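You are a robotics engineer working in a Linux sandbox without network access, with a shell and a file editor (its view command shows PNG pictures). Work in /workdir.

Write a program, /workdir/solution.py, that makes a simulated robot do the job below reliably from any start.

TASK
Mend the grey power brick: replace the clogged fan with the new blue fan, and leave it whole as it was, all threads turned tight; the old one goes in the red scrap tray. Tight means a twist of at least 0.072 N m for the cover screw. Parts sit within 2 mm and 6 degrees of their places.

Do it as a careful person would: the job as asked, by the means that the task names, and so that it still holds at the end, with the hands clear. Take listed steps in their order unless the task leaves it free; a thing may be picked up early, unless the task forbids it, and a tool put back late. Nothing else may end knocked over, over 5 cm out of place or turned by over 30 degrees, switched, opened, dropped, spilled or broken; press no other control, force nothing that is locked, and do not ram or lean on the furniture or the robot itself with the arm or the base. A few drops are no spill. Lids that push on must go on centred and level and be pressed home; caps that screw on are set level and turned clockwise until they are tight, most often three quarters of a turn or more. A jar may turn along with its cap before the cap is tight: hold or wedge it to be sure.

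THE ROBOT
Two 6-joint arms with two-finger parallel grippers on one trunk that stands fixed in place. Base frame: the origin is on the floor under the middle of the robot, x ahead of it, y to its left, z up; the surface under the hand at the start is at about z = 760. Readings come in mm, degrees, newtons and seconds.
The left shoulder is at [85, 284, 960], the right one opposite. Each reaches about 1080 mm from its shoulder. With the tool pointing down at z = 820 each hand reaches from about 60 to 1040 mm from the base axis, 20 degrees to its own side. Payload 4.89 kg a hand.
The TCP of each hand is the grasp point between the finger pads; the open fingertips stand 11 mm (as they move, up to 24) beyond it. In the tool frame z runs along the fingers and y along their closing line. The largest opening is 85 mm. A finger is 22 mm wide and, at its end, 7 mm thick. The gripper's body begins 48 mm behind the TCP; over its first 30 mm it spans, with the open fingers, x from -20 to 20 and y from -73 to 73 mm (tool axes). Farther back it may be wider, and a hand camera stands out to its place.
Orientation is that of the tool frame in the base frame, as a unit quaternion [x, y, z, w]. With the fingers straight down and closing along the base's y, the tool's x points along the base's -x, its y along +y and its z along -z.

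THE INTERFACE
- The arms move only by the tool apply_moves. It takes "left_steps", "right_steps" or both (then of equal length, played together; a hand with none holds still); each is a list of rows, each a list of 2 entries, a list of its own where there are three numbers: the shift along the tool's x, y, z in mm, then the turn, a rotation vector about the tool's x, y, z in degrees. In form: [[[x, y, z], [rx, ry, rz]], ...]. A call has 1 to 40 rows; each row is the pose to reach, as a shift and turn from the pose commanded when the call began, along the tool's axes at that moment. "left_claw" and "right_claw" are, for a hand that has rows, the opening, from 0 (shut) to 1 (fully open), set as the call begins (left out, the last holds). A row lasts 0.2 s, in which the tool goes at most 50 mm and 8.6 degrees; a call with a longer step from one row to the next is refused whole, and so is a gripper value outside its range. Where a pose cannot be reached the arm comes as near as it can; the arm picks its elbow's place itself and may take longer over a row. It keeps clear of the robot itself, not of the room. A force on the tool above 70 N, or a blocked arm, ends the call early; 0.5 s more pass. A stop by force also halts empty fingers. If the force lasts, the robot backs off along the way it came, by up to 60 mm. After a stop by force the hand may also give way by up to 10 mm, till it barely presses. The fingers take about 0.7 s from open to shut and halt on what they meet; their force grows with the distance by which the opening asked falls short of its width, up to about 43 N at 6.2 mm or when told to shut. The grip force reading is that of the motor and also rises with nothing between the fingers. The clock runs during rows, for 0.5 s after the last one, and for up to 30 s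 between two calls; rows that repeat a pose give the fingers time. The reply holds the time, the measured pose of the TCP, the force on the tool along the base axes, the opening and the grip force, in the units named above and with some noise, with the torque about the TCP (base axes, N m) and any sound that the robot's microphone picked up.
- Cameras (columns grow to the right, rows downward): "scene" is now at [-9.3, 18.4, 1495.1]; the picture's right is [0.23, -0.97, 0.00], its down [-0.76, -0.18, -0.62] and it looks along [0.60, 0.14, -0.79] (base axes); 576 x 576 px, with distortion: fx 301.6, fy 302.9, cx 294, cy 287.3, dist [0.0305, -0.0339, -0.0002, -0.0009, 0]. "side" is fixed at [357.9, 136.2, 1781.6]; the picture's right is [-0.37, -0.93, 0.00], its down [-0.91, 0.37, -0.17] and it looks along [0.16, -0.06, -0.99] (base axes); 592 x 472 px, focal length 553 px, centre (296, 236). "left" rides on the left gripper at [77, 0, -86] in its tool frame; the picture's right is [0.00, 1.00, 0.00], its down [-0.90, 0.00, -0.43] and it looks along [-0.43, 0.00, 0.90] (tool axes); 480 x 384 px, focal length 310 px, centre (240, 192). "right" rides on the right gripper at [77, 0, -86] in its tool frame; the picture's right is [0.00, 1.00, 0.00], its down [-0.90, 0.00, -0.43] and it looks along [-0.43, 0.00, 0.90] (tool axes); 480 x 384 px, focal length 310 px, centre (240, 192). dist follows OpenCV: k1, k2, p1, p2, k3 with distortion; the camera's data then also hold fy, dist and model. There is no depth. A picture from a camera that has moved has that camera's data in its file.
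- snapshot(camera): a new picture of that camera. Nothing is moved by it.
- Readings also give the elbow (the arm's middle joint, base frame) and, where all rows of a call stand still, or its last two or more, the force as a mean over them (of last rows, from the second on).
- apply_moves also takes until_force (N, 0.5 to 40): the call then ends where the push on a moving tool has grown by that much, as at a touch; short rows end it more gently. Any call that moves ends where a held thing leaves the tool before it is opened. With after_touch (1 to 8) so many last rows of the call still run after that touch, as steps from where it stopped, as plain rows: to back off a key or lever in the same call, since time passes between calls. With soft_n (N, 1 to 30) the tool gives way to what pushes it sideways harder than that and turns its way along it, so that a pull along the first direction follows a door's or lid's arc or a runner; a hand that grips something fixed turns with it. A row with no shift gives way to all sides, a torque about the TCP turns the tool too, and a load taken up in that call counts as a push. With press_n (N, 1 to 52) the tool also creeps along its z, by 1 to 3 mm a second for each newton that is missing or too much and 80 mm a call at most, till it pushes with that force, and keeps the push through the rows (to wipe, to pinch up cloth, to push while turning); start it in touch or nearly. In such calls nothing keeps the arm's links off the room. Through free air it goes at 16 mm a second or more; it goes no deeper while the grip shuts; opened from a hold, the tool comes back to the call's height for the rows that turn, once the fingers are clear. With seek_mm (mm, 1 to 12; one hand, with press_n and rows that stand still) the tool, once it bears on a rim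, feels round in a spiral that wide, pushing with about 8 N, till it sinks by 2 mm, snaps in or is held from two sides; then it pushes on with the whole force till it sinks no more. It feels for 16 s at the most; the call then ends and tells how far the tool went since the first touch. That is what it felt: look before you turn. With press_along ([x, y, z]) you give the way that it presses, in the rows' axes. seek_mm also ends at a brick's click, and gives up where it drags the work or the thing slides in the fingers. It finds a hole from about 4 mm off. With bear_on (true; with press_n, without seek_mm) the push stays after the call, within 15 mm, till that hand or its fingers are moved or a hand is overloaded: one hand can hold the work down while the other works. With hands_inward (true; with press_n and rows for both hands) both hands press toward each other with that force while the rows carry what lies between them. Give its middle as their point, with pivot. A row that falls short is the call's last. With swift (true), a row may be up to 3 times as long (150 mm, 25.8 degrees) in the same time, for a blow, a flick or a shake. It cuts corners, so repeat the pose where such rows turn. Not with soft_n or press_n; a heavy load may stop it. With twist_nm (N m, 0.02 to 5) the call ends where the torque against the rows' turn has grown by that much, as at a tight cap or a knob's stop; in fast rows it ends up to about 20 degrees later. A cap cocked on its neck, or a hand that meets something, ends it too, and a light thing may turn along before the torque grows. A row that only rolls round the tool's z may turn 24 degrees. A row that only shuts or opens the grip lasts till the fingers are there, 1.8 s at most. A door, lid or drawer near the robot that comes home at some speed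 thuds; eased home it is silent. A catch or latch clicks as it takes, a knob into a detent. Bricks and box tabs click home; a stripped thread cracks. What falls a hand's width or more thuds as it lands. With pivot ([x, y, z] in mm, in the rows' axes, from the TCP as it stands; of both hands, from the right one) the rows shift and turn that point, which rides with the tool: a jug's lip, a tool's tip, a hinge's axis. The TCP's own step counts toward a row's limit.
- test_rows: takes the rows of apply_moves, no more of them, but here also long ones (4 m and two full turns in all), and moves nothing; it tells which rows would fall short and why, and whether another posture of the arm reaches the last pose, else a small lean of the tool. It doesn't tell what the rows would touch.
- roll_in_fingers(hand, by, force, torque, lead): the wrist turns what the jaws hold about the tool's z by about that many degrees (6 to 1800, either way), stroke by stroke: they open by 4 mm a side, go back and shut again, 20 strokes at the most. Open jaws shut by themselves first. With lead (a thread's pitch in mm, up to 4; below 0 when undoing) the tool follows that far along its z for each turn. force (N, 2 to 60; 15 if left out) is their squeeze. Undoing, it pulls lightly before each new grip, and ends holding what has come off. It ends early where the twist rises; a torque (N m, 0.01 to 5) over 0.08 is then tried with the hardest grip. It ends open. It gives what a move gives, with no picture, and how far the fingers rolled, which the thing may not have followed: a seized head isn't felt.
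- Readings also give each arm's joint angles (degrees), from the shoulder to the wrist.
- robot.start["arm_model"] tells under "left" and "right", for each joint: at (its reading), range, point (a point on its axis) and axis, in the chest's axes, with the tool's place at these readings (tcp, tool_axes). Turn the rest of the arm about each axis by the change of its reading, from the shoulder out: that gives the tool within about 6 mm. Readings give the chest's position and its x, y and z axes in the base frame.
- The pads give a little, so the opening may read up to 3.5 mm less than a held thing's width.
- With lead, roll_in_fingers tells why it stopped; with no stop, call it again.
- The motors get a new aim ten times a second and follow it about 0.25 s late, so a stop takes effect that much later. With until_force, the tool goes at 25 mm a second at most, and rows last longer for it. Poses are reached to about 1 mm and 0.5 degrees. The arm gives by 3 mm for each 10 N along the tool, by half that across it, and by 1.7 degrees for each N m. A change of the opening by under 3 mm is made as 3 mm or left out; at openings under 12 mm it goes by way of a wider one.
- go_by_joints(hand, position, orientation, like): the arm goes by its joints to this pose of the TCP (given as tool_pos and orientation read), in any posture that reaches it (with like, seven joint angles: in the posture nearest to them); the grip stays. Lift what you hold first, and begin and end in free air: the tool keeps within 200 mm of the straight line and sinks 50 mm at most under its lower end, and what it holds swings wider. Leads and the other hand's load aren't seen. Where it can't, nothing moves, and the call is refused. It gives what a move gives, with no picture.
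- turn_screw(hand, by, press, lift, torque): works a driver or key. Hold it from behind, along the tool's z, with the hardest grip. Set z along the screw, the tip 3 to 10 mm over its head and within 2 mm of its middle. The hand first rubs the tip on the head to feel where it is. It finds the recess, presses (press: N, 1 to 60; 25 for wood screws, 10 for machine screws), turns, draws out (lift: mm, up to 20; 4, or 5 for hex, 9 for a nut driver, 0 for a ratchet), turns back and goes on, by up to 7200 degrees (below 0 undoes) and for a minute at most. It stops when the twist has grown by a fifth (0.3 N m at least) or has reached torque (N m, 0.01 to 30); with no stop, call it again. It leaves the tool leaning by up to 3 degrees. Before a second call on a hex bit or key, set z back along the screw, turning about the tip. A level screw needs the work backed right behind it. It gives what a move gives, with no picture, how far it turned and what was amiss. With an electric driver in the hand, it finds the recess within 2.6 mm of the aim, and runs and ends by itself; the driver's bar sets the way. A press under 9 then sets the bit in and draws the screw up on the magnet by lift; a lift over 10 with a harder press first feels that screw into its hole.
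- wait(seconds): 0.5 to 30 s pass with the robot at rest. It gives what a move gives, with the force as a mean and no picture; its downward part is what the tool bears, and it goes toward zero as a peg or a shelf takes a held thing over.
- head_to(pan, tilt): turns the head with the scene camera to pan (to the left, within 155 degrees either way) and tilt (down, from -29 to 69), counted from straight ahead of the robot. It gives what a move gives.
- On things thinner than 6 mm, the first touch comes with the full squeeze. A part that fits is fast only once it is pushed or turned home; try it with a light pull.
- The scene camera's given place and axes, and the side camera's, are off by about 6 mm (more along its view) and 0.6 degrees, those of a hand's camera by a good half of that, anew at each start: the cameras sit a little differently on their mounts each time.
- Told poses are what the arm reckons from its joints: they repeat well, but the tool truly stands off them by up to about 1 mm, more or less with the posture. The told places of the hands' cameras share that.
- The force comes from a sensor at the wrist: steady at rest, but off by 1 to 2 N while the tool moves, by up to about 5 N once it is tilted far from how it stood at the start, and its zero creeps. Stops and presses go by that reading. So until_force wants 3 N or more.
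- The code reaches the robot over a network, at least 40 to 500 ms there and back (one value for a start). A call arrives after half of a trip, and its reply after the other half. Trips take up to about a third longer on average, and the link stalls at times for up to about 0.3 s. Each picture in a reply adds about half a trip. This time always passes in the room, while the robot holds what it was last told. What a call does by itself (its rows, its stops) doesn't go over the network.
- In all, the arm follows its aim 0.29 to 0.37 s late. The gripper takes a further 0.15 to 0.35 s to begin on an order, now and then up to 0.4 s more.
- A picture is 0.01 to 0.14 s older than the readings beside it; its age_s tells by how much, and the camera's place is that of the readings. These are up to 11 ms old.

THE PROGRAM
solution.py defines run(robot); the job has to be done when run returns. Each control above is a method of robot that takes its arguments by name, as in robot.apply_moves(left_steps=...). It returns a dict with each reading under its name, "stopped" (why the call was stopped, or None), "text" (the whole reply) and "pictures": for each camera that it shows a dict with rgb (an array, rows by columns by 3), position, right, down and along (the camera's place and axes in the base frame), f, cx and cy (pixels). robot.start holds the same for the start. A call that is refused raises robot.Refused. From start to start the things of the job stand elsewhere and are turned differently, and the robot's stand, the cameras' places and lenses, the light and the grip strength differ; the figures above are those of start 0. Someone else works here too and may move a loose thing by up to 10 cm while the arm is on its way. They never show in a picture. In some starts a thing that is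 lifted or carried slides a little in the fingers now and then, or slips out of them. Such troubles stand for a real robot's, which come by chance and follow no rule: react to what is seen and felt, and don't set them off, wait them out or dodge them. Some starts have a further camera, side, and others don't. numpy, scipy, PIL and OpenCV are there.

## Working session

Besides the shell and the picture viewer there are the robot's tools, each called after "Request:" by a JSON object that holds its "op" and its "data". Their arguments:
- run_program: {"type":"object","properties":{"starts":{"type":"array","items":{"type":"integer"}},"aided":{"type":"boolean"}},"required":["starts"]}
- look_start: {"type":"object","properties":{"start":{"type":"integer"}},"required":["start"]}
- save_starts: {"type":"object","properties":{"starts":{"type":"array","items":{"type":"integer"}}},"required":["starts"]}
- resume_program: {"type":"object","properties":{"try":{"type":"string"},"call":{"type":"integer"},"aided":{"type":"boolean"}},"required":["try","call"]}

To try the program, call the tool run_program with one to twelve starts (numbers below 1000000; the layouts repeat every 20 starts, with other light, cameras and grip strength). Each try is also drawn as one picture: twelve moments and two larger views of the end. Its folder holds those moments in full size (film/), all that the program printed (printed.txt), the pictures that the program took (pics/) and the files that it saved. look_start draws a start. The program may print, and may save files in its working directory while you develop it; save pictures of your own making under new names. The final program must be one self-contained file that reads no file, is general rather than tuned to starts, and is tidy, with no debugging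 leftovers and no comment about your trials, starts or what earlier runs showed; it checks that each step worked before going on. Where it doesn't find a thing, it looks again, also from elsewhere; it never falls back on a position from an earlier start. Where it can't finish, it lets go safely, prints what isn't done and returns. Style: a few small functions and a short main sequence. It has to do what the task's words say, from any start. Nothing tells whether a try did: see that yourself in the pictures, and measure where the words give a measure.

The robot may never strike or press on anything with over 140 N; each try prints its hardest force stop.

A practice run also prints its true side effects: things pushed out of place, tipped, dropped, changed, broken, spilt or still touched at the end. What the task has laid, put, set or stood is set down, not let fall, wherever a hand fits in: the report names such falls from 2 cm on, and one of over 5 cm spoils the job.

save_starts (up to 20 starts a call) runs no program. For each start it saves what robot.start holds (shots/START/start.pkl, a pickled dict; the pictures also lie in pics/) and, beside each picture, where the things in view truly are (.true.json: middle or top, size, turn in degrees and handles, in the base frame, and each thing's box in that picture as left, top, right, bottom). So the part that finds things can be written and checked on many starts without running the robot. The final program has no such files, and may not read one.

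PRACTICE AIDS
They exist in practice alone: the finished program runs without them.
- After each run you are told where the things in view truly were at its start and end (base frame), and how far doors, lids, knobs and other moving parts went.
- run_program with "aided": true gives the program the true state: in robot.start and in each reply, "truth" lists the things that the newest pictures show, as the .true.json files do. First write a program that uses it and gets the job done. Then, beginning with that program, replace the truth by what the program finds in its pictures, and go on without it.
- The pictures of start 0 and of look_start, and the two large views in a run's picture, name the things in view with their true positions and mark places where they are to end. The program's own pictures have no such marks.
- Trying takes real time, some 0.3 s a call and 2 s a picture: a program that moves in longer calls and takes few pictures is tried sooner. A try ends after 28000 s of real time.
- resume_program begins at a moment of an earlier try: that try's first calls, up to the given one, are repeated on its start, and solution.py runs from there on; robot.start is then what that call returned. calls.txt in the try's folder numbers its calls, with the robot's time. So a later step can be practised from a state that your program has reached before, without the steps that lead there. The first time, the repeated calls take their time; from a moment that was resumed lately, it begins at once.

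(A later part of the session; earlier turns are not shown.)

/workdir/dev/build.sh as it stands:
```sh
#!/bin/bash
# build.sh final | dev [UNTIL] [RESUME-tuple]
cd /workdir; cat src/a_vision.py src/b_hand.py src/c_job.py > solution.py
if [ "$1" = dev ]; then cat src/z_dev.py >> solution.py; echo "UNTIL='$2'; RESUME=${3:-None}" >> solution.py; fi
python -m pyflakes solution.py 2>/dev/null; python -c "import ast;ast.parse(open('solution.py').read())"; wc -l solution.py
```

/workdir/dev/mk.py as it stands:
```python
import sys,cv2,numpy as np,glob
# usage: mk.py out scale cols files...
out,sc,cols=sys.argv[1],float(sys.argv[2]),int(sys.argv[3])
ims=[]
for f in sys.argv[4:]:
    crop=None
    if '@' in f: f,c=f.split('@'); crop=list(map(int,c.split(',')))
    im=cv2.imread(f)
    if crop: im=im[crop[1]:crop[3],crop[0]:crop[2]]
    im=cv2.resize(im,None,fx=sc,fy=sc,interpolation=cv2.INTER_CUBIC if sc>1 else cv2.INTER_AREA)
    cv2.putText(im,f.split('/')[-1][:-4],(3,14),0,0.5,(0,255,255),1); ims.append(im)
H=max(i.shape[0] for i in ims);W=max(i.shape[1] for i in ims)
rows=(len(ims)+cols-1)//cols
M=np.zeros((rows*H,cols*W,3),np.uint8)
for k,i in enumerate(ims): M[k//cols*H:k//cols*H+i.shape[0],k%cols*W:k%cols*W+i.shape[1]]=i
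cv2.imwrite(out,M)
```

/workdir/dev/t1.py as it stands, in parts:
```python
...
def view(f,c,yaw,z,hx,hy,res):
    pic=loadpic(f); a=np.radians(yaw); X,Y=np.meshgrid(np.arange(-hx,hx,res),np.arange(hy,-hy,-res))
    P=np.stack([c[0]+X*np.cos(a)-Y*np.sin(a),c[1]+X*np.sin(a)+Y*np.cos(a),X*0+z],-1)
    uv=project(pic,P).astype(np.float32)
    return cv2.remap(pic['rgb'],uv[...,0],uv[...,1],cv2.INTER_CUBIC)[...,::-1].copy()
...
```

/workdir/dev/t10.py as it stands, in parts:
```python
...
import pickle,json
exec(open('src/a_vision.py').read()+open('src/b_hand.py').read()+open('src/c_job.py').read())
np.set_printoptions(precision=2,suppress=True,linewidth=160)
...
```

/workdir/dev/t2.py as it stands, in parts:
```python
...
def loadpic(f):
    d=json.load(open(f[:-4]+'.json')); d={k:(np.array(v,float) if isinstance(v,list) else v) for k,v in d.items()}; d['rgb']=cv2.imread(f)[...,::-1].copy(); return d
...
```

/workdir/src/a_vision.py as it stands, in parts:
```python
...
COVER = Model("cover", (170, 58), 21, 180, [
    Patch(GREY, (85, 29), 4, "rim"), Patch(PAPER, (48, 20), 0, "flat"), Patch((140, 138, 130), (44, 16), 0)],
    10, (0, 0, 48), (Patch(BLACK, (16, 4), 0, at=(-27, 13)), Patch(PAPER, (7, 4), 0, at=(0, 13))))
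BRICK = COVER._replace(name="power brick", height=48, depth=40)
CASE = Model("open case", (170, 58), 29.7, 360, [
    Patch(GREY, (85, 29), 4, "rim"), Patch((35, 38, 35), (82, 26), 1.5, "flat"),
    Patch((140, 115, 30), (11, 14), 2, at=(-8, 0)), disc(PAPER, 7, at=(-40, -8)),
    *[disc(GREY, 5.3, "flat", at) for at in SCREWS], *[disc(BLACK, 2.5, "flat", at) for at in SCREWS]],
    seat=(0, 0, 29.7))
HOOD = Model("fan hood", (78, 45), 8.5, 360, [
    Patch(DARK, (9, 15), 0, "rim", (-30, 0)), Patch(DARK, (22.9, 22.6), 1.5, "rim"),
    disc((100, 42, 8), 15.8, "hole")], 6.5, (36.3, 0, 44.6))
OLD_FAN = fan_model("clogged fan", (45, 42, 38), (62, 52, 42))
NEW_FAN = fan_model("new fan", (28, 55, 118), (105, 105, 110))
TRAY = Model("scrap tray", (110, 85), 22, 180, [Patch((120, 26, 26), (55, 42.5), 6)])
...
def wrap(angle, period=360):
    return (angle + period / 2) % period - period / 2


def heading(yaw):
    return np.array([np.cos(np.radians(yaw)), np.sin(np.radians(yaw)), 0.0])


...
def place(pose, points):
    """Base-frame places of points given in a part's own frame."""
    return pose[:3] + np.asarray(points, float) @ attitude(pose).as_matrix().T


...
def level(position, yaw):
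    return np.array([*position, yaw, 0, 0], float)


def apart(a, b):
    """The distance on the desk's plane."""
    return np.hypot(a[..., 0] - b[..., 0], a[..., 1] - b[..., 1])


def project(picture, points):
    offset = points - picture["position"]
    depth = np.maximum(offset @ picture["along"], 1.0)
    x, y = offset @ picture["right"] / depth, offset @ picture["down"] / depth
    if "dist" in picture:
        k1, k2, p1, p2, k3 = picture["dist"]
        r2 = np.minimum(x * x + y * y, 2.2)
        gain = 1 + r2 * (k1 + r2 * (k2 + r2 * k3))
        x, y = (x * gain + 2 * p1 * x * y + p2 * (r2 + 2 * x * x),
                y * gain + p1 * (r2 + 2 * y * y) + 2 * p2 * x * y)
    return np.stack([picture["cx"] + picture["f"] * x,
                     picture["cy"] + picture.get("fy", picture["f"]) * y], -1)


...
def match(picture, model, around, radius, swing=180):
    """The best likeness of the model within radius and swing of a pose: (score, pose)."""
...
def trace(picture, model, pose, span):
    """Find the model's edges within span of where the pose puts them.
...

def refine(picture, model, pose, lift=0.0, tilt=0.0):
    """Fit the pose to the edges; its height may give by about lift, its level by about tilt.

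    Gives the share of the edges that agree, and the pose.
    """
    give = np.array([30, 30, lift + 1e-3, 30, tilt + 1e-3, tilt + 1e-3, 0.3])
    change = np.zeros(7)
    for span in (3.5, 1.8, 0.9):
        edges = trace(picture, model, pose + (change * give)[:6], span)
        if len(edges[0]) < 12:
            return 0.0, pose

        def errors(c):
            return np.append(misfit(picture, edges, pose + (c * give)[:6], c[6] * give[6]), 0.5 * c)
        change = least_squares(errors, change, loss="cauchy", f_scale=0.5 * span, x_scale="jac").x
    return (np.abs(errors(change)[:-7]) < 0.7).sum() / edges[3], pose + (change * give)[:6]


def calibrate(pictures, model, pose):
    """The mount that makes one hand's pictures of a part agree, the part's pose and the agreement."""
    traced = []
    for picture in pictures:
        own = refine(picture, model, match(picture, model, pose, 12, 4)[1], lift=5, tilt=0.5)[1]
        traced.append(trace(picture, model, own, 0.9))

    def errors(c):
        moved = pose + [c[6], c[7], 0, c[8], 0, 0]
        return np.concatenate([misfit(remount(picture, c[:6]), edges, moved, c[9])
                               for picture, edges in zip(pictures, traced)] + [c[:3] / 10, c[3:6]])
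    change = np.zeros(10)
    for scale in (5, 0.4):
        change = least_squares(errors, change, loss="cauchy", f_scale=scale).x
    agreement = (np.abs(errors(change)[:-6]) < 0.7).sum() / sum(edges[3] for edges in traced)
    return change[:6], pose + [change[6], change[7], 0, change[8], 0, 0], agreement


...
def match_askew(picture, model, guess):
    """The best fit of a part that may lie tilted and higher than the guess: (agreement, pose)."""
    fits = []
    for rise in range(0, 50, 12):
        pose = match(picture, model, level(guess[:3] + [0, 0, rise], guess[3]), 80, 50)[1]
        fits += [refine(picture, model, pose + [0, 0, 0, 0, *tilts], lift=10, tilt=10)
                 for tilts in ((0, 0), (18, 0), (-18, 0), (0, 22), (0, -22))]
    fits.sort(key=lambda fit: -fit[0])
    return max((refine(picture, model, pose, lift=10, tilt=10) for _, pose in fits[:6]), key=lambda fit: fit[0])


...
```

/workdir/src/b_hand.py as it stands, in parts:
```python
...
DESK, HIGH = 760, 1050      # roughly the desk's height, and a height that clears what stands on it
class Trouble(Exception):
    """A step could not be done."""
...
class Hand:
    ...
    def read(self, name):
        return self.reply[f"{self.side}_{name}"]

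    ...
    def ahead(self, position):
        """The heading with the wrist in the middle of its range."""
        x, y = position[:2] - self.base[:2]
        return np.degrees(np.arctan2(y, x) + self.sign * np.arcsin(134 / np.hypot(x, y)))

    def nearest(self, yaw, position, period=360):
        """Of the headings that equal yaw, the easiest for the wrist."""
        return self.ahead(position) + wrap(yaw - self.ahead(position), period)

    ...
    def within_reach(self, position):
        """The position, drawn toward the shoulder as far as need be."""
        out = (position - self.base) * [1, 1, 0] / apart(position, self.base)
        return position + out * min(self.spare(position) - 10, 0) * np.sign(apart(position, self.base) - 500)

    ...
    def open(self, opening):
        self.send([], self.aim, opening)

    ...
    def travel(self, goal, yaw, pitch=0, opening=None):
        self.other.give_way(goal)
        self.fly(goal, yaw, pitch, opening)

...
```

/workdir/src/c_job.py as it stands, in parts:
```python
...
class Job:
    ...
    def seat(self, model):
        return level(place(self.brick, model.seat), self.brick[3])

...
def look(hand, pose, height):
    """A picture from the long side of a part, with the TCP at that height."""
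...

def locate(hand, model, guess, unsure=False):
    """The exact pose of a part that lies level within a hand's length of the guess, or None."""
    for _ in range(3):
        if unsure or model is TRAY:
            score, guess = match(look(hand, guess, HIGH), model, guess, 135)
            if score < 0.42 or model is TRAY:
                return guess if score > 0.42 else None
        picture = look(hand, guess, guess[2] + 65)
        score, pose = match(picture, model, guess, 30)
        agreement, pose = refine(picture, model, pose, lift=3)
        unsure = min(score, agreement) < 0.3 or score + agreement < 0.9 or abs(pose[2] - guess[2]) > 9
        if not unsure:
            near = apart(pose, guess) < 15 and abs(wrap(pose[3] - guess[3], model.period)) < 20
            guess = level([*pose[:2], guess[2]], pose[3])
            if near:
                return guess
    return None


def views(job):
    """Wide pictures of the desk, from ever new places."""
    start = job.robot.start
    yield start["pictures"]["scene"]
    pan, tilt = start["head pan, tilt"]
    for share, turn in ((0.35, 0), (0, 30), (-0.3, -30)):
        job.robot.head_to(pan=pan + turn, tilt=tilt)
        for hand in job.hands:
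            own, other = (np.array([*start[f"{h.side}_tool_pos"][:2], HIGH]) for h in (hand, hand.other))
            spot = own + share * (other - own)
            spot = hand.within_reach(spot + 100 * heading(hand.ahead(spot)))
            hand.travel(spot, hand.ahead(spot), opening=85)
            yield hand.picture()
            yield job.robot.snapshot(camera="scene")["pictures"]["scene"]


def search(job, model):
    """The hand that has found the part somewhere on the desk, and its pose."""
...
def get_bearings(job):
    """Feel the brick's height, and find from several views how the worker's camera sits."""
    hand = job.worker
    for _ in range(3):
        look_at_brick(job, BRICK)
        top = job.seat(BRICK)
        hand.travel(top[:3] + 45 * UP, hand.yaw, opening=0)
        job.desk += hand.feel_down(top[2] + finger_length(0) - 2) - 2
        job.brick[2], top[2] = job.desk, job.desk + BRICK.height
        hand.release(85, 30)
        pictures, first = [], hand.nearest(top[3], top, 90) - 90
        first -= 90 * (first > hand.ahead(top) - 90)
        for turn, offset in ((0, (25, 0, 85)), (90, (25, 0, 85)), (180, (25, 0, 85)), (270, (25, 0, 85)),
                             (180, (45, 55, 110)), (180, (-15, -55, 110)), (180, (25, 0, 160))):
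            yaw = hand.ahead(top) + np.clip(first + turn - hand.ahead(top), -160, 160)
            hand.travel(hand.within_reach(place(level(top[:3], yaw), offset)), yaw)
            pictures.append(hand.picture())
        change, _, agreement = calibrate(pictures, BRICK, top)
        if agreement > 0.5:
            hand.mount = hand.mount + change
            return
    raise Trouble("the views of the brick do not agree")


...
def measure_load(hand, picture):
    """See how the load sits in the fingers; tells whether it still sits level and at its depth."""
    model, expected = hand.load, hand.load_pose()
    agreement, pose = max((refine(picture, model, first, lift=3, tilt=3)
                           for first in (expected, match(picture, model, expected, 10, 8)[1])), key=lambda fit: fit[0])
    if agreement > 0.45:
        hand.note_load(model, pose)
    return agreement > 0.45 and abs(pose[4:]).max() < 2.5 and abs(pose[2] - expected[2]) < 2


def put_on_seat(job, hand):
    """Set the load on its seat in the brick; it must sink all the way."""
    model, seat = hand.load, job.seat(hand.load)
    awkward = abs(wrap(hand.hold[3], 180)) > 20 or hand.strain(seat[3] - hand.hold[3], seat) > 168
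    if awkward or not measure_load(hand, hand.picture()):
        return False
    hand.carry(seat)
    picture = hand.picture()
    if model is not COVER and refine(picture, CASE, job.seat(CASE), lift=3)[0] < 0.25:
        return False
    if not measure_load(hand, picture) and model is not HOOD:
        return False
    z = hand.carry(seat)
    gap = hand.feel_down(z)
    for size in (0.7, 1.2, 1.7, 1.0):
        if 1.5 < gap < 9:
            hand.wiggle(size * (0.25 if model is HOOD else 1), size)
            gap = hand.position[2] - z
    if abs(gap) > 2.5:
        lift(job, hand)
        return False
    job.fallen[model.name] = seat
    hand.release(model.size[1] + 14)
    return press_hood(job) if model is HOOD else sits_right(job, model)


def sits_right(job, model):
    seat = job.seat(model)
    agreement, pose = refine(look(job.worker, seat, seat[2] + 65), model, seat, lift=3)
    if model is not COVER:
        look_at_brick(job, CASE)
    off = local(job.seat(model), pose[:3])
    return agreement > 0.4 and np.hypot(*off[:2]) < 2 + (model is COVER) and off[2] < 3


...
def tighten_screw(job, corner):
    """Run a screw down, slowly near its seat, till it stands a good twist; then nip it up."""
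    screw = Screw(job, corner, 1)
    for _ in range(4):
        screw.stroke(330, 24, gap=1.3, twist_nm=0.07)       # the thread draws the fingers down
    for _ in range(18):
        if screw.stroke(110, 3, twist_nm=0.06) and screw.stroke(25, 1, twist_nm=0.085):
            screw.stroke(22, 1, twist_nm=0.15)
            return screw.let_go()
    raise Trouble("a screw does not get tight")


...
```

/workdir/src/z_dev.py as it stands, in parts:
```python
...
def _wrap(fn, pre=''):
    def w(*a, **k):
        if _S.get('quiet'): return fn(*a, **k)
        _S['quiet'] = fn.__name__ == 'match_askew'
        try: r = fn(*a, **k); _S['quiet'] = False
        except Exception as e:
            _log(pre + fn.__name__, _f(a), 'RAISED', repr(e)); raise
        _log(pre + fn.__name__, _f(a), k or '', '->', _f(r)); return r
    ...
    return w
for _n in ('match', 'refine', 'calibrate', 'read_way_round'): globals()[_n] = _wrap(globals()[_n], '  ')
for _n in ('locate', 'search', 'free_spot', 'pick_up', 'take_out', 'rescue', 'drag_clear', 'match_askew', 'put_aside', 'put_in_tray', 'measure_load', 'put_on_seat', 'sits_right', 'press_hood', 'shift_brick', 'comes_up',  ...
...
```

```bash
cd /workdir && grep -E "SCREW|feel_down" $(ls -d runs/*_start0 | tail -1)/log.txt | cut -c14- | grep -v "SCREW 330.*False"
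```

```text
feel_down (left 832.03)  -> 0.17
SCREW 110 {'twist_nm': 0.06} True turned 108 past -14.0 brick -136.0 Tz -0.02 gf 42.7 z 0.6 
SCREW 25 {'twist_nm': 0.085} False turned 25 past -7.0 brick -136.0 Tz 0.04 gf 42.0 z 0.4 
SCREW 110 {'twist_nm': 0.06} True turned 1 past -6.0 brick -136.0 Tz -0.08 gf 42.8 z 0.6 
SCREW 25 {'twist_nm': 0.085} True turned 0 past -6.0 brick -136.0 Tz -0.06 gf 42.8 z 0.5 
SCREW 22 {'twist_nm': 0.15} False turned 22 past -2.0 brick -136.0 Tz 0.02 gf 42.7 z 0.5 
feel_down (left 832.03)  -> 0.17
SCREW 110 {'twist_nm': 0.06} True turned 106 past -16.0 brick -136.0 Tz -0.04 gf 43.3 z 0.5 
SCREW 25 {'twist_nm': 0.085} True turned 8 past -9.0 brick -136.0 Tz -0.01 gf 42.4 z 0.4 
SCREW 22 {'twist_nm': 0.15} False turned 22 past -1.0 brick -136.0 Tz 0.07 gf 43.0 z 0.3 
feel_down (left 832.03)  -> 0.07
SCREW 110 {'twist_nm': 0.06} False turned 110 past -15.0 brick -137.0 Tz 0.0 gf 42.2 z 0.4 
SCREW 110 {'twist_nm': 0.06} True turned 6 past -9.0 brick -137.0 Tz 0.0 gf 42.3 z 0.4 
SCREW 25 {'twist_nm': 0.085} True turned 4 past -6.0 brick -137.0 Tz -0.02 gf 42.6 z 0.4 
SCREW 22 {'twist_nm': 0.15} False turned 22 past 0.0 brick -137.0 Tz 0.06 gf 42.7 z 0.5 
feel_down (left 832.03)  -> 0.37
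SCREW 85 {'twist_nm': 0.05} False turned 85 past -40.0 brick -137.0 Tz 0.01 gf 42.5 z 0.6 
SCREW 20 {'twist_nm': 0.03} False turned 20 past -22.0 brick -138.0 Tz 0.0 gf 42.8 z 0.6 
SCREW 20 {'twist_nm': 0.04} True turned 9 past -13.0 brick -138.0 Tz -0.03 gf 42.9 z 0.6 
SCREW 20 {'twist_nm': 0.05} True turned 4 past -12.0 brick -138.0 Tz -0.01 gf 43.2 z 0.6 
SCREW 20 {'twist_nm': 0.06} True turned 10 past -9.0 brick -138.0 Tz -0.03 gf 42.8 z 0.5 
SCREW 20 {'twist_nm': 0.07} True turned 9 past -9.0 brick -138.0 Tz -0.05 gf 43.4 z 0.5 
SCREW 20 {'twist_nm': 0.08} True turned 16 past -4.0 brick -138.0 Tz -0.03 gf 43.1 z 0.7 
SCREW 20 {'twist_nm': 0.09} True turned 19 past -2.0 brick -138.0 Tz -0.04 gf 42.9 z 0.6 
SCREW 20 {'twist_nm': 0.1} False turned 20 past 0.0 brick -138.0 Tz 0.07 gf 43.0 z 0.5 
SCREW 20 {'twist_nm': 0.11} False turned 20 past 1.0 brick -138.0 Tz 0.05 gf 42.9 z 0.3 
SCREW 20 {'twist_nm': 0.12} False turned 20 past 4.0 brick -137.0 Tz 0.04 gf 42.7 z 0.3 
SCREW 20 {'twist_nm': 0.13} False turned 20 past 4.0 brick -138.0 Tz 0.04 gf 42.3 z 0.4 
SCREW 20 {'twist_nm': 0.14} False turned 20 past 6.0 brick -138.0 Tz 0.0 gf 43.1 z 0.7 
SCREW 20 {'twist_nm': 0.15} False turned 20 past 8.0 brick -138.0 Tz 0.01 gf 42.3 z 0.4 
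SCREW 20 {'twist_nm': 0.16} False turned 20 past 9.0 brick -138.0 Tz 0.04 gf 42.6 z 0.4 
SCREW 20 {'twist_nm': 0.18} False turned 20 past 12.0 brick -138.0 Tz 0.02 gf 42.9 z 0.4 
```

```bash
cd /workdir && sed -i 's/screw.stroke(22, 1, twist_nm=0.15)/screw.stroke(45, 3, twist_nm=0.15)/' src/c_job.py && grep -v '    mv' runs/031_start17/log.txt | grep -vE "pic " | cut -c1-190 | awk '/===== survey/,/===== get_bear/' | head -70
```

```text
   0.0 #0    ===== survey real 0 
   0.0 #0      match (power brick [500.   0. 808.   0.   0.   0.] 750)  -> (0.65 [868.08 113.77 808.   -90.     0.     0.  ])
   8.6 #5      match (power brick [868.08 113.77 808.   -90.     0.     0.  ] 135)  -> (0.71 [880.39 116.78 808.   -87.57   0.     0.  ])
  10.9 #7      match (power brick [880.39 116.78 808.   -87.57   0.     0.  ] 30)  -> (0.71 [880.39 116.78 808.   -87.57   0.     0.  ])
  10.9 #7      refine (power brick [880.39 116.78 808.   -87.57   0.     0.  ]) {'lift': 3} -> (0.09 [883.86 115.61 801.39 -89.52   0.    -0.  ])
  13.0 #9      match (power brick [880.39 116.78 808.   -87.57   0.     0.  ] 135)  -> (0.71 [880.39 116.78 808.   -87.57   0.     0.  ])
  15.3 #11     match (power brick [880.39 116.78 808.   -87.57   0.     0.  ] 30)  -> (0.70 [880.39 116.78 808.   -87.57   0.     0.  ])
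  15.3 #11     refine (power brick [880.39 116.78 808.   -87.57   0.     0.  ]) {'lift': 3} -> (0.15 [883.85 115.33 800.82 -89.28  -0.     0.  ])
  17.3 #13     match (power brick [880.39 116.78 808.   -87.57   0.     0.  ] 135)  -> (0.71 [880.39 116.78 808.   -87.57   0.     0.  ])
  19.5 #15     match (power brick [880.39 116.78 808.   -87.57   0.     0.  ] 30)  -> (0.72 [880.39 116.78 808.   -87.57   0.     0.  ])
  19.5 #15     refine (power brick [880.39 116.78 808.   -87.57   0.     0.  ]) {'lift': 3} -> (0.14 [883.39 114.88 800.88 -89.16   0.    -0.  ])
  19.5 #15   locate (left power brick [868.08 113.77 808.   -90.     0.     0.  ]) {'unsure': True} -> None
  19.5 #15     match (power brick [500.   0. 808.   0.   0.   0.] 750)  -> (0.53 [804.47 110.26 808.    86.79   0.     0.  ])
  24.6 #17     match (power brick [804.47 110.26 808.    86.79   0.     0.  ] 135)  -> (0.67 [883.65 119.99 808.    91.65   0.     0.  ])
  26.9 #19     match (power brick [883.65 119.99 808.    91.65   0.     0.  ] 30)  -> (0.71 [881.59 115.55 808.    91.65   0.     0.  ])
  26.9 #19     refine (power brick [881.59 115.55 808.    91.65   0.     0.  ]) {'lift': 3} -> (0.06 [883.14 114.22 805.06  89.83   0.     0.  ])
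  29.1 #21     match (power brick [883.65 119.99 808.    91.65   0.     0.  ] 135)  -> (0.71 [881.24 117.43 808.    91.65   0.     0.  ])
  31.3 #23     match (power brick [881.24 117.43 808.    91.65   0.     0.  ] 30)  -> (0.71 [881.24 117.43 808.    91.65   0.     0.  ])
  31.3 #23     refine (power brick [881.24 117.43 808.    91.65   0.     0.  ]) {'lift': 3} -> (0.15 [884.61 114.32 797.74  90.81  -0.     0.  ])
  33.5 #25     match (power brick [881.24 117.43 808.    91.65   0.     0.  ] 135)  -> (0.71 [881.24 117.43 808.    91.65   0.     0.  ])
  35.7 #27     match (power brick [881.24 117.43 808.    91.65   0.     0.  ] 30)  -> (0.71 [881.3  115.24 808.    91.65   0.     0.  ])
  35.7 #27     refine (power brick [881.3  115.24 808.    91.65   0.     0.  ]) {'lift': 3} -> (0.04 [881.57 114.11 804.22  92.01   0.     0.  ])
  35.7 #27   locate (left power brick [804.47 110.26 808.    86.79   0.     0.  ]) {'unsure': True} -> None
  42.0 #32     match (power brick [500.   0. 808.   0.   0.   0.] 750)  -> (0.51 [886.9  116.91 808.   -87.57   0.     0.  ])
  52.3 #35     match (power brick [886.9  116.91 808.   -87.57   0.     0.  ] 135)  -> (0.68 [881.92 116.7  808.   -87.57   0.     0.  ])
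  54.4 #37     match (power brick [881.92 116.7  808.   -87.57   0.     0.  ] 30)  -> (0.70 [879.73 116.61 808.   -87.57   0.     0.  ])
  54.4 #37     refine (power brick [879.73 116.61 808.   -87.57   0.     0.  ]) {'lift': 3} -> (0.12 [883.39 115.68 800.83 -89.38  -0.    -0.  ])
  56.5 #39     match (power brick [881.92 116.7  808.   -87.57   0.     0.  ] 135)  -> (0.71 [881.81 119.19 808.   -87.57   0.     0.  ])
  58.8 #41     match (power brick [881.81 119.19 808.   -87.57   0.     0.  ] 30)  -> (0.70 [879.81 114.72 808.   -87.57   0.     0.  ])
  58.8 #41     refine (power brick [879.81 114.72 808.   -87.57   0.     0.  ]) {'lift': 3} -> (0.05 [881.13 113.95 806.46 -88.97   0.     0.  ])
  61.0 #43     match (power brick [881.81 119.19 808.   -87.57   0.     0.  ] 135)  -> (0.71 [881.92 116.7  808.   -87.57   0.     0.  ])
  63.3 #45     match (power brick [881.92 116.7  808.   -87.57   0.     0.  ] 30)  -> (0.70 [879.73 116.61 808.   -87.57   0.     0.  ])
  63.3 #45     refine (power brick [879.73 116.61 808.   -87.57   0.     0.  ]) {'lift': 3} -> (0.15 [884.65 114.54 798.43 -88.78   0.    -0.  ])
  63.3 #45   locate (left power brick [886.9  116.91 808.   -87.57   0.     0.  ]) {'unsure': True} -> None
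  63.3 #45     match (power brick [500.   0. 808.   0.   0.   0.] 750)  -> (0.49 [990.89 129.81 808.    43.78   0.     0.  ])
  70.8 #47     match (power brick [990.89 129.81 808.    43.78   0.     0.  ] 135)  -> (0.82 [878.7  122.19 808.    91.28   0.     0.  ])
  72.8 #49     match (power brick [878.7  122.19 808.    91.28   0.     0.  ] 30)  -> (0.71 [881.04 115.68 808.    91.28   0.     0.  ])
  72.8 #49     refine (power brick [881.04 115.68 808.    91.28   0.     0.  ]) {'lift': 3} -> (0.40 [881.47 114.68 809.35  90.83   0.    -0.  ])
  72.8 #49   locate (left power brick [990.89 129.81 808.    43.78   0.     0.  ]) {'unsure': True} -> [881.47 114.68 808.    90.83   0.     0.  ]
  72.8 #49   search (power brick)  -> (left [881.47 114.68 808.    90.83   0.     0.  ])
  72.8 #50     read_way_round (power brick [881.47 114.68 808.    90.83   0.     0.  ])  -> [881.47 114.68 808.   270.83   0.     0.  ]
  85.2 #61   ===== make_room real 95 wer brick [885.0, 120.0, 777.0] -90.0 0 |  blue fan [888.0, -78.0, 765.0] -66.0 0 | ick cover [885.0, 120.0, 797.0] -90.0 0 | ver screw [865.0, 196.0, 79
  87.3 #63     match (power brick [881.47 114.68 808.   270.83   0.     0.  ] 30)  -> (0.70 [881.47 114.68 808.   270.83   0.     0.  ])
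  87.3 #63     refine (power brick [881.47 114.68 808.   270.83   0.     0.  ]) {'lift': 3} -> (0.06 [883.13 114.5  807.35 270.38   0.    -0.  ])
  89.3 #65     match (power brick [881.47 114.68 808.   270.83   0.     0.  ] 135)  -> (0.70 [881.43 117.17 808.   270.83   0.     0.  ])
  91.5 #67     match (power brick [881.43 117.17 808.   270.83   0.     0.  ] 30)  -> (0.71 [881.46 114.98 808.   270.83   0.     0.  ])
  91.5 #67     refine (power brick [881.46 114.98 808.   270.83   0.     0.  ]) {'lift': 3} -> (0.04 [881.53 113.45 807.32 271.44   0.    -0.  ])
  93.6 #69     match (power brick [881.43 117.17 808.   270.83   0.     0.  ] 135)  -> (0.71 [881.43 117.17 808.   270.83   0.     0.  ])
  95.8 #71     match (power brick [881.43 117.17 808.   270.83   0.     0.  ] 30)  -> (0.71 [881.46 114.98 808.   270.83   0.     0.  ])
  95.8 #71     refine (power brick [881.46 114.98 808.   270.83   0.     0.  ]) {'lift': 3} -> (0.04 [881.5  114.45 808.56 270.1    0.     0.  ])
  95.8 #71   locate (left power brick [881.47 114.68 808.   270.83   0.     0.  ])  -> None
  95.8 #71     match (power brick [500.   0. 808.   0.   0.   0.] 750)  -> (0.65 [868.08 113.77 808.   -90.     0.     0.  ])
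 101.0 #73     match (power brick [868.08 113.77 808.   -90.     0.     0.  ] 135)  -> (0.70 [880.38 116.78 808.   -87.57   0.     0.  ])
 103.2 #75     match (power brick [880.38 116.78 808.   -87.57   0.     0.  ] 30)  -> (0.70 [880.38 116.78 808.   -87.57   0.     0.  ])
 103.2 #75     refine (power brick [880.38 116.78 808.   -87.57   0.     0.  ]) {'lift': 3} -> (0.09 [883.41 115.75 803.22 -88.77  -0.    -0.  ])
 105.1 #77     match (power brick [880.38 116.78 808.   -87.57   0.     0.  ] 135)  -> (0.71 [880.38 116.78 808.   -87.57   0.     0.  ])
 107.2 #79     match (power brick [880.38 116.78 808.   -87.57   0.     0.  ] 30)  -> (0.69 [880.38 116.78 808.   -87.57   0.     0.  ])
 107.2 #79     refine (power brick [880.38 116.78 808.   -87.57   0.     0.  ]) {'lift': 3} -> (0.11 [883.95 115.83 801.72 -88.54   0.    -0.  ])
 109.3 #81     match (power brick [880.38 116.78 808.   -87.57   0.     0.  ] 135)  -> (0.70 [880.38 116.78 808.   -87.57   0.     0.  ])
 111.5 #83     match (power brick [880.38 116.78 808.   -87.57   0.     0.  ] 30)  -> (0.71 [880.38 116.78 808.   -87.57   0.     0.  ])
 111.5 #83     refine (power brick [880.38 116.78 808.   -87.57   0.     0.  ]) {'lift': 3} -> (0.12 [883.59 115.53 801.87 -88.93   0.     0.  ])
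 111.5 #83   locate (left power brick [868.08 113.77 808.   -90.     0.     0.  ]) {'unsure': True} -> None
 111.5 #83     match (power brick [500.   0. 808.   0.   0.   0.] 750)  -> (0.53 [804.47 110.26 808.    86.79   0.     0.  ])
 116.8 #85     match (power brick [804.47 110.26 808.    86.79   0.     0.  ] 135)  -> (0.67 [883.65 119.99 808.    91.65   0.     0.  ])
 119.2 #87     match (power brick [883.65 119.99 808.    91.65   0.     0.  ] 30)  -> (0.71 [881.59 115.55 808.    91.65   0.     0.  ])
 119.2 #87     refine (power brick [881.59 115.55 808.    91.65   0.     0.  ]) {'lift': 3} -> (0.08 [879.61 113.96 807.19  90.46  -0.    -0.  ])
 121.4 #89     match (power brick [883.65 119.99 808.    91.65   0.     0.  ] 135)  -> (0.71 [881.24 117.43 808.    91.65   0.     0.  ])
 123.9 #91     match (power brick [881.24 117.43 808.    91.65   0.     0.  ] 30)  -> (0.70 [881.3  115.24 808.    91.65   0.     0.  ])
 123.9 #91     refine (power brick [881.3  115.24 808.    91.65   0.     0.  ]) {'lift': 3} -> (0.03 [881.03 113.18 807.38  91.7    0.     0.  ])
 126.0 #93     match (power brick [881.24 117.43 808.    91.65   0.     0.  ] 135)  -> (0.71 [881.24 117.43 808.    91.65   0.     0.  ])
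```

```bash
cd /workdir && grep "pic " runs/031_start17/log.txt | head -4 | cut -c1-80; cat dev/t2.py | head -20; python dev/mk.py dev/a.png 1.5 2 $(ls runs/031_start17/pics/*left.png | sed -n '2,3p')
```

```text
   8.6 #5        pic left 006_left.png
  10.9 #7        pic left 009_left.png
  13.0 #9        pic left 011_left.png
  15.3 #11       pic left 013_left.png
import sys,time; sys.path.insert(0,'dev'); sys.path.insert(0,'src')
from a_vision import *
import json,glob,pickle
np.set_printoptions(precision=2,suppress=True,linewidth=160)
def loadpic(f):
    d=json.load(open(f[:-4]+'.json')); d={k:(np.array(v,float) if isinstance(v,list) else v) for k,v in d.items()}; d['rgb']=cv2.imread(f)[...,::-1].copy(); return d
def P(run,n,cam='left'): return loadpic(glob.glob(f'runs/{run:03d}_*/pics/{n:03d}_{cam}.png')[0])
def draw(pic,model,pose,sc=3):
    im=cv2.resize(pic['rgb'][...,::-1],None,fx=sc,fy=sc,interpolation=cv2.INTER_CUBIC)
    for u in project(pic,place(pose,outline(model)[0])): cv2.circle(im,tuple(np.int32((u+.5)*sc)),1,(0,255,0),-1)
    for u in trace(pic,model,pose,0.9)[1]: cv2.circle(im,tuple(np.int32((u+.5)*sc)),1,(255,0,255),-1)
    return im
if __name__=='__main__':
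    pics=[P(16,n) for n in (263,265,267,269,271,274)]
    t=time.time(); m,pose,ag=calibrate(pics,NEW_FAN,np.array([681,106,770,23,0,0.])); print(m,pose,ag,time.time()-t)
    for p in pics: print(*refine(remount(p,m),NEW_FAN,pose,lift=5))
    print('cover')
    for n,c,z in ((358,(761,214),808),(360,(761,214),808),(329,(561,-20),781),(331,(561,-20),781),(336,(561,-20),781)):
        p=remount(P(20,n),m); s,q=match(p,COVER,np.array([*c,z,-130,0,0.]),30,2); print(n,s,q,*refine(p,COVER,q),*refine(p,COVER,q,lift=5))
    print('case')
```

View /workdir/dev/a.png

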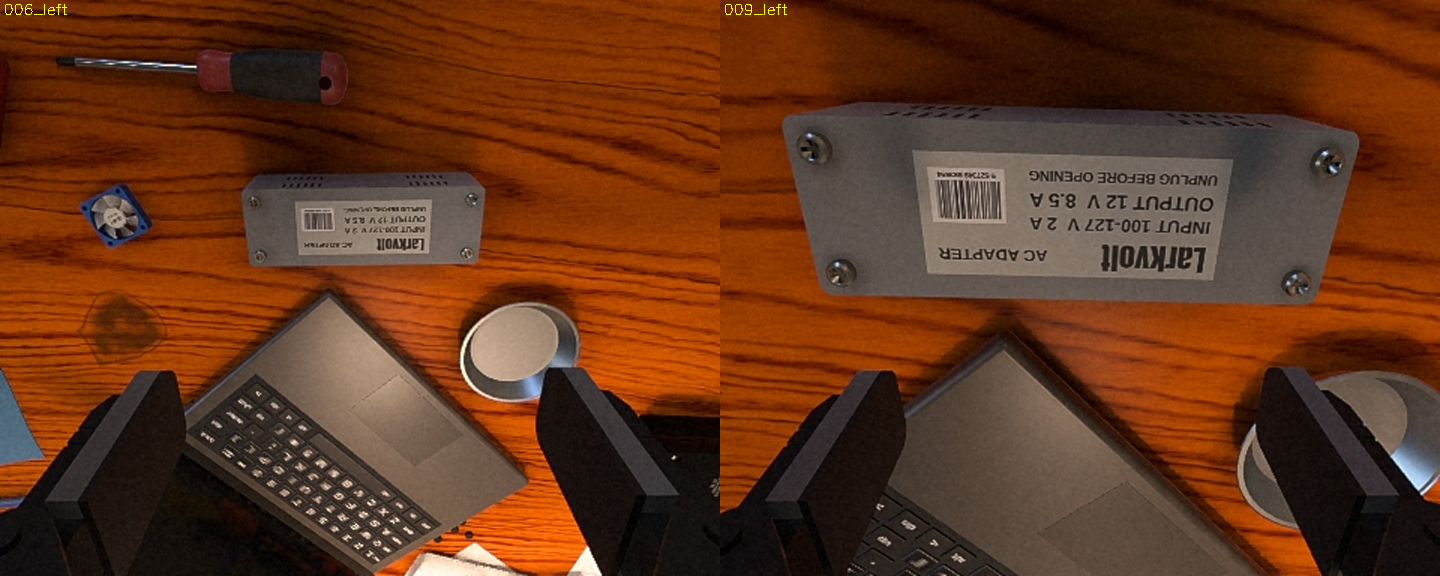

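```bash
cd /workdir && cat > dev/t11.py <<'E'
import sys,re; sys.path.insert(0,'dev')
from t2 import *
import a_vision as V
src=open('src/a_vision.py').read()
def variant(spans):
    g={}; exec(src.replace('for span in (3.5, 1.8, 0.9):',f'for span in {spans}:'),g); return g['refine']
R={'old':variant('(3.5,1.8,0.9)'),'w7':variant('(7,3.5,1.8,0.9)'),'w77':variant('(7,7,3.5,1.8,0.9)'),'w6':variant('(6,3,1.5,0.9)')}
M={m.name:m for m in (COVER,BRICK,CASE,HOOD,OLD_FAN,NEW_FAN)}
rng=np.random.default_rng(0); res={}
for log in sorted(glob.glob('runs/031_*/log.txt')):
    pic=None; seen=0
    for l in open(log):
        if ' pic ' in l: pic=log[:-7]+'pics/'+l.split()[-1]
        m=re.search(r"  refine \((.*?) \[(.*?)\]\) \{'lift': 3\} -> \((.*?) \[(.*?)\]",l)
        if not m or rng.random()>0.6: continue
        name=m[1]; p0=np.array(m[2].split(),float); ag=float(m[3]); p1=np.array(m[4].split(),float); P_=loadpic(pic)
        if ag<0.5:
            seen+=1
            if seen<6: print(pic[5:],name,ag,{k:round(r(P_,M[name],p0,lift=3)[0],2) for k,r in R.items()},R['w7'](P_,M[name],p0,lift=3)[1])
            continue
        for d in (0,2.5,5):
            q=p0+np.array([*(d*heading(rng.uniform(0,360))[:2]),0,rng.normal()*d/2,0,0])
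            for k,r in R.items(): res.setdefault((name,d,k),[]).append(r(P_,M[name],q,lift=3)[0]>ag-0.15)
for name in M:
    for d in (0,2.5,5):
        if (name,d,'old') in res: print(name,d,len(res[name,d,'old']),{k:round(np.mean(res[name,d,k]),2) for k in R})
E
time python dev/t11.py | sed 's/np.float64//g'
```

```text
031_start17/pics/009_left.png power brick 0.09 {'old': (0.07), 'w7': (0.95), 'w77': (0.96), 'w6': (0.96)} [878.94 118.32 816.73 -89.13  -0.    -0.  ]
031_start17/pics/013_left.png power brick 0.15 {'old': (0.14), 'w7': (0.97), 'w77': (0.97), 'w6': (0.97)} [878.9  118.36 816.99 -89.14  -0.    -0.  ]
031_start17/pics/018_left.png power brick 0.14 {'old': (0.14), 'w7': (0.96), 'w77': (0.96), 'w6': (0.95)} [878.87 118.31 816.48 -89.17  -0.    -0.  ]
031_start17/pics/023_left.png power brick 0.06 {'old': (0.05), 'w7': (0.04), 'w77': (0.04), 'w6': (0.05)} [882.15 113.58 804.76  91.08  -0.     0.  ]
031_start17/pics/028_left.png power brick 0.15 {'old': (0.14), 'w7': (0.96), 'w77': (0.97), 'w6': (0.96)} [879.06 118.28 816.72  90.86   0.     0.  ]
031_start19/pics/010_left.png power brick 0.16 {'old': (0.16), 'w7': (0.11), 'w77': (0.15), 'w6': (0.1)} [624.89 154.75 808.91   1.93  -0.     0.  ]
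031_start19/pics/015_left.png power brick 0.11 {'old': (0.12), 'w7': (0.11), 'w77': (0.15), 'w6': (0.12)} [605.17 150.17 802.66   8.62   0.    -0.  ]
031_start19/pics/029_left.png power brick 0.12 {'old': (0.1), 'w7': (0.16), 'w77': (0.19), 'w6': (0.1)} [602.21 152.67 808.61   9.06   0.    -0.  ]
031_start19/pics/033_left.png power brick 0.1 {'old': (0.11), 'w7': (0.13), 'w77': (0.18), 'w6': (0.14)} [602.64 152.75 808.38   8.73  -0.     0.  ]
cover 0 5 {'old': (0.4), 'w7': (0.4), 'w77': (0.6), 'w6': (0.4)}
cover 2.5 5 {'old': (0.2), 'w7': (0.6), 'w77': (0.8), 'w6': (0.4)}
cover 5 5 {'old': (0.4), 'w7': (0.4), 'w77': (0.6), 'w6': (0.4)}
power brick 0 19 {'old': (0.47), 'w7': (0.58), 'w77': (0.68), 'w6': (0.53)}
power brick 2.5 19 {'old': (0.42), 'w7': (0.53), 'w77': (0.68), 'w6': (0.53)}
power brick 5 19 {'old': (0.11), 'w7': (0.32), 'w77': (0.47), 'w6': (0.26)}
open case 0 22 {'old': (0.36), 'w7': (1.0), 'w77': (1.0), 'w6': (1.0)}
open case 2.5 22 {'old': (0.36), 'w7': (0.95), 'w77': (1.0), 'w6': (0.86)}
open case 5 22 {'old': (0.23), 'w7': (0.73), 'w77': (0.82), 'w6': (0.45)}
fan hood 0 2 {'old': (1.0), 'w7': (1.0), 'w77': (1.0), 'w6': (1.0)}
fan hood 2.5 2 {'old': (1.0), 'w7': (1.0), 'w77': (1.0), 'w6': (1.0)}
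fan hood 5 2 {'old': (0.5), 'w7': (0.5), 'w77': (1.0), 'w6': (0.5)}
new fan 0 5 {'old': (0.4), 'w7': (0.8), 'w77': (0.8), 'w6': (0.8)}
new fan 2.5 5 {'old': (0.8), 'w7': (0.8), 'w77': (0.8), 'w6': (0.8)}
new fan 5 5 {'old': (0.2), 'w7': (0.6), 'w77': (0.8), 'w6': (0.4)}
real	0m53.920s
user	0m53.761s
sys	0m0.147s
```

```bash
cd /workdir && python - <<'E'
p='src/a_vision.py'; s=open(p).read()
s=s.replace('for span in (3.5, 1.8, 0.9):','for span in spans:')
s=s.replace('def refine(picture, model, pose, lift=0.0, tilt=0.0):','def refine(picture, model, pose, lift=3.0, tilt=0.0, spans=(7, 7, 3.5, 1.8, 0.9)):')
s=s.replace('lift + 1e-3','lift')
s=s.replace('''def calibrate(pictures''','''def measure(picture, model, guess, radius=30, swing=180):
    """The exact pose of a level part near the guess, or None; the camera may sit off along its view."""
    fits = []
    for rise in (0, 8, -8):
        score, pose = match(picture, model, guess + [0, 0, rise, 0, 0, 0], radius, swing)
        agreement, pose = refine(picture, model, pose)
        if min(score, agreement) > 0.3 and score + agreement > 0.9 and abs(pose[2] - guess[2]) < 16:
            fits.append((agreement, pose))
            if agreement > 0.7:
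                break
    return best_of(fits)[1] if fits else None


def calibrate(pictures''')
s=s.replace('''    traced = []
    for picture in pictures:
        own = refine(picture, model, match(picture, model, pose, 12, 4)[1], lift=5, tilt=0.5)[1]
        traced.append(trace(picture, model, own, 0.9))
''','''    traced = []
    for picture in pictures:
        own = measure(picture, model, pose, 18, 4)
        own = refine(picture, model, pose if own is None else own, tilt=0.5, spans=(1.8, 0.9))[1]
        traced.append(trace(picture, model, own, 0.9))
''')
s=s.replace('''    """The mount that makes one hand's pictures of a part agree, the part's pose and the agreement."""''','''    """The mount that makes one hand's pictures of a part agree best: (agreement, mount)."""''')
s=s.replace('''    agreement = (np.abs(errors(change)[:-6]) < 0.7).sum() / sum(edges[3] for edges in traced)
    return change[:6], pose + [change[6], change[7], 0, change[8], 0, 0], agreement
''','''    return (np.abs(errors(change)[:-6]) < 0.7).sum() / sum(edges[3] for edges in traced), change[:6]
''')
s=s.replace('''def project(picture''','''def best_of(fits):
    return max(fits, key=lambda fit: fit[0])


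def project(picture''')
s=s.replace('''        fits += [refine(picture, model, pose + [0, 0, 0, 0, *tilts], lift=10, tilt=10)
''','''        fits += [refine(picture, model, pose + [0, 0, 0, 0, *tilts], lift=10, tilt=10, spans=(5, 2.5, 1.2))
''')
s=s.replace('''    return max((refine(picture, model, pose, lift=10, tilt=10) for _, pose in fits[:6]), key=lambda fit: fit[0])
''','''    return best_of(refine(picture, model, pose, 10, 10, (3.5, 1.8, 0.9)) for _, pose in fits[:6])
''')
open(p,'w').write(s)

p='src/c_job.py'; s=open(p).read()
a=s.index('def locate(hand'); b=s.index('def views(job)')
s=s[:a]+'''def learn_mount(hand, model, top):
    """Find from several views of a part how the hand's camera sits; tells whether they agree."""
    pictures, first = [], hand.nearest(top[3], top, 90) - 90
    first -= 90 * (first > hand.ahead(top) - 90)
    for turn, offset in ((0, (25, 0, 85)), (90, (25, 0, 85)), (180, (25, 0, 85)), (270, (25, 0, 85)),
                         (180, (45, 55, 110)), (180, (-15, -55, 110)), (180, (25, 0, 160))):
        yaw = hand.ahead(top) + np.clip(first + turn - hand.ahead(top), -160, 160)
        hand.travel(hand.within_reach(place(level(top[:3], yaw), offset)), yaw)
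        pictures.append(hand.picture())
    agreement, change = calibrate(pictures, model, top)
    if agreement > 0.45:
        hand.mount = hand.mount + change
    return agreement > 0.45


def locate(hand, model, guess, unsure=False):
    """The exact pose of a part that lies level within a hand's length of the guess, or None."""
    misses = 0
    for _ in range(6):
        if unsure or misses or model is TRAY:
            score, guess = match(look(hand, guess, HIGH), model, guess, 135)
            if score < 0.42 or model is TRAY:
                return guess if score > 0.42 else None
        pose = measure(look(hand, guess, guess[2] + 65), model, guess)
        if pose is None:
            misses += 1
            if misses + unsure > 1:
                return None
            continue
        near = apart(pose, guess) < 15 and abs(wrap(pose[3] - guess[3], model.period)) < 20
        guess, unsure, misses = level([*pose[:2], guess[2]], pose[3]), False, 0
        if not hand.mount.any():
            learn_mount(hand, model, guess)
        elif near:
            return guess
    return None


'''+s[b:]
a=s.index("        pictures, first = [], hand.nearest(top[3], top, 90) - 90\n        first -="); b=s.index('    raise Trouble("the views of the brick do not agree")')
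s=s[:a]+'''        if learn_mount(hand, BRICK, top):
            return
'''+s[b:]
s=s.replace('''    """Feel the brick's height, and find from several views how the worker's camera sits."""''','''    """Feel the brick's height, and set the worker's camera right for this place."""''')
s=s.replace('''    agreement, pose = max((refine(picture, model, first, lift=3, tilt=3)
                           for first in (expected, match(picture, model, expected, 10, 8)[1])), key=lambda fit: fit[0])
''','''    agreement, pose = best_of(refine(picture, model, first, tilt=3, spans=(3.5, 1.8, 0.9))
                              for first in (expected, match(picture, model, expected, 10, 8)[1]))
''')
s=s.replace("refine(picture, CASE, job.seat(CASE), lift=3)[0] < 0.25","refine(picture, CASE, job.seat(CASE), spans=(1.8, 0.9))[0] < 0.25")
s=s.replace("refine(look(job.worker, seat, seat[2] + 65), model, seat, lift=3)","refine(look(job.worker, seat, seat[2] + 65), model, seat, spans=(3.5, 1.8, 0.9))")
open(p,'w').write(s)
p='src/z_dev.py'; s=open(p).read()
s=s.replace("'calibrate', 'read_way_round')","'calibrate', 'read_way_round', 'learn_mount')")
s=s.replace("_S['quiet'] = fn.__name__ == 'match_askew'","_S['quiet'] = fn.__name__ in ('match_askew', 'calibrate')")
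open(p,'w').write(s)
E
cat > dev/t12.py <<'E'
import sys,re; sys.path.insert(0,'dev')
from t2 import *
M={m.name:m for m in (COVER,BRICK,CASE,HOOD,OLD_FAN,NEW_FAN)}
res={}
for log in sorted(glob.glob('runs/031_*/log.txt')):
    for l in open(log):
        if ' pic ' in l: pic=log[:-7]+'pics/'+l.split()[-1]
        m=re.search(r"  match \((.*?) \[(.*?)\] 30\)",l)
        if not m: continue
        name=m[1]; p0=np.array(m[2].split(),float); t=time.time()
        r=measure(loadpic(pic),M[name],p0)
        res.setdefault((log[9:16],name),[]).append('-' if r is None else f'{r[2]-p0[2]:.0f}')
for k,v in res.items(): print(k,' '.join(v))
E
time python dev/t12.py
```

```text
('start0/', 'power brick') 1 1 1 1 1 1 1 1
('start0/', 'open case') 1 1 1 1 1 1
('start0/', 'new fan') 2
('start0/', 'fan hood') 1
('start0/', 'cover') 1
('start1/', 'power brick') -3 1 0 0 -0 0 0 0
('start1/', 'open case') 0 0 0 0 0 0
('start1/', 'new fan') 1
('start1/', 'fan hood') -2
('start1/', 'cover') 0
('start17', 'power brick') 9 9 8 9 9 9 9 9 9 9 9 9 9 9 9 9 9 9 9 9 8 9 9 9 9 9 9 9 9 9 9 9 9
('start17', 'cover') 9 9
('start17', 'open case') 10 9 9 9 9 9 10
('start17', 'clogged fan') -2
('start17', 'new fan') -1 10
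('start17', 'fan hood') 10
('start19', 'power brick') - - - - - - -4 -3 -3 -3 -3 -3 -3 -3 -3 -3
('start19', 'open case') -3 -3 -3 -3 -3 -3
('start19', 'new fan') -2
('start19', 'fan hood') -4
('start19', 'cover') -3
real	0m37.758s
user	0m37.521s
sys	0m0.196s
```

```bash
cd /workdir && dev/build.sh dev && cat > dev/sum.py <<'E'
import sys,glob,re
for f in sorted(glob.glob(f'runs/{int(sys.argv[1]):03d}_*/log.txt'),key=lambda f:int(f.split('start')[1].split('/')[0])):
    L=open(f).read().split('\n'); heads=[(l.split()[3][:6],float(l.split()[0])) for l in L if '=====' in l]
    past=[]; last=None
    for l in L:
        if ' SCREW ' in l: last=re.search(r'past (\S+)',l)[1][:-2]+('!' if ' True ' in l else '')
        if 'tighten_screw ' in l: past.append(last)
    gf=max([float(x) for x in re.findall(r'gf (\S+)',' '.join(L))] or [0])
    odd=[l[:7].strip()+':'+l.split()[2]+('('+l.split('(')[1][:9].strip()+')') for l in L if re.search(r'RAISED|rescue|drag_clear|(put_on_seat|sits_right|press_hood|put_in_tray|grip|learn_mount) .*False$|(locate|take_out|pick_up) .*None$',l) and '(' in l]
    print(f.split('/')[1],'gf',gf,'t',heads[-1][1],'past',past,'wig',sum('wiggle' in l for l in L),'crack' if 'crack' in ' '.join(L) else '','thud' if 'thud' in ' '.join(L) else '',' '.join(odd))
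E
```

```text
1192 solution.py
```

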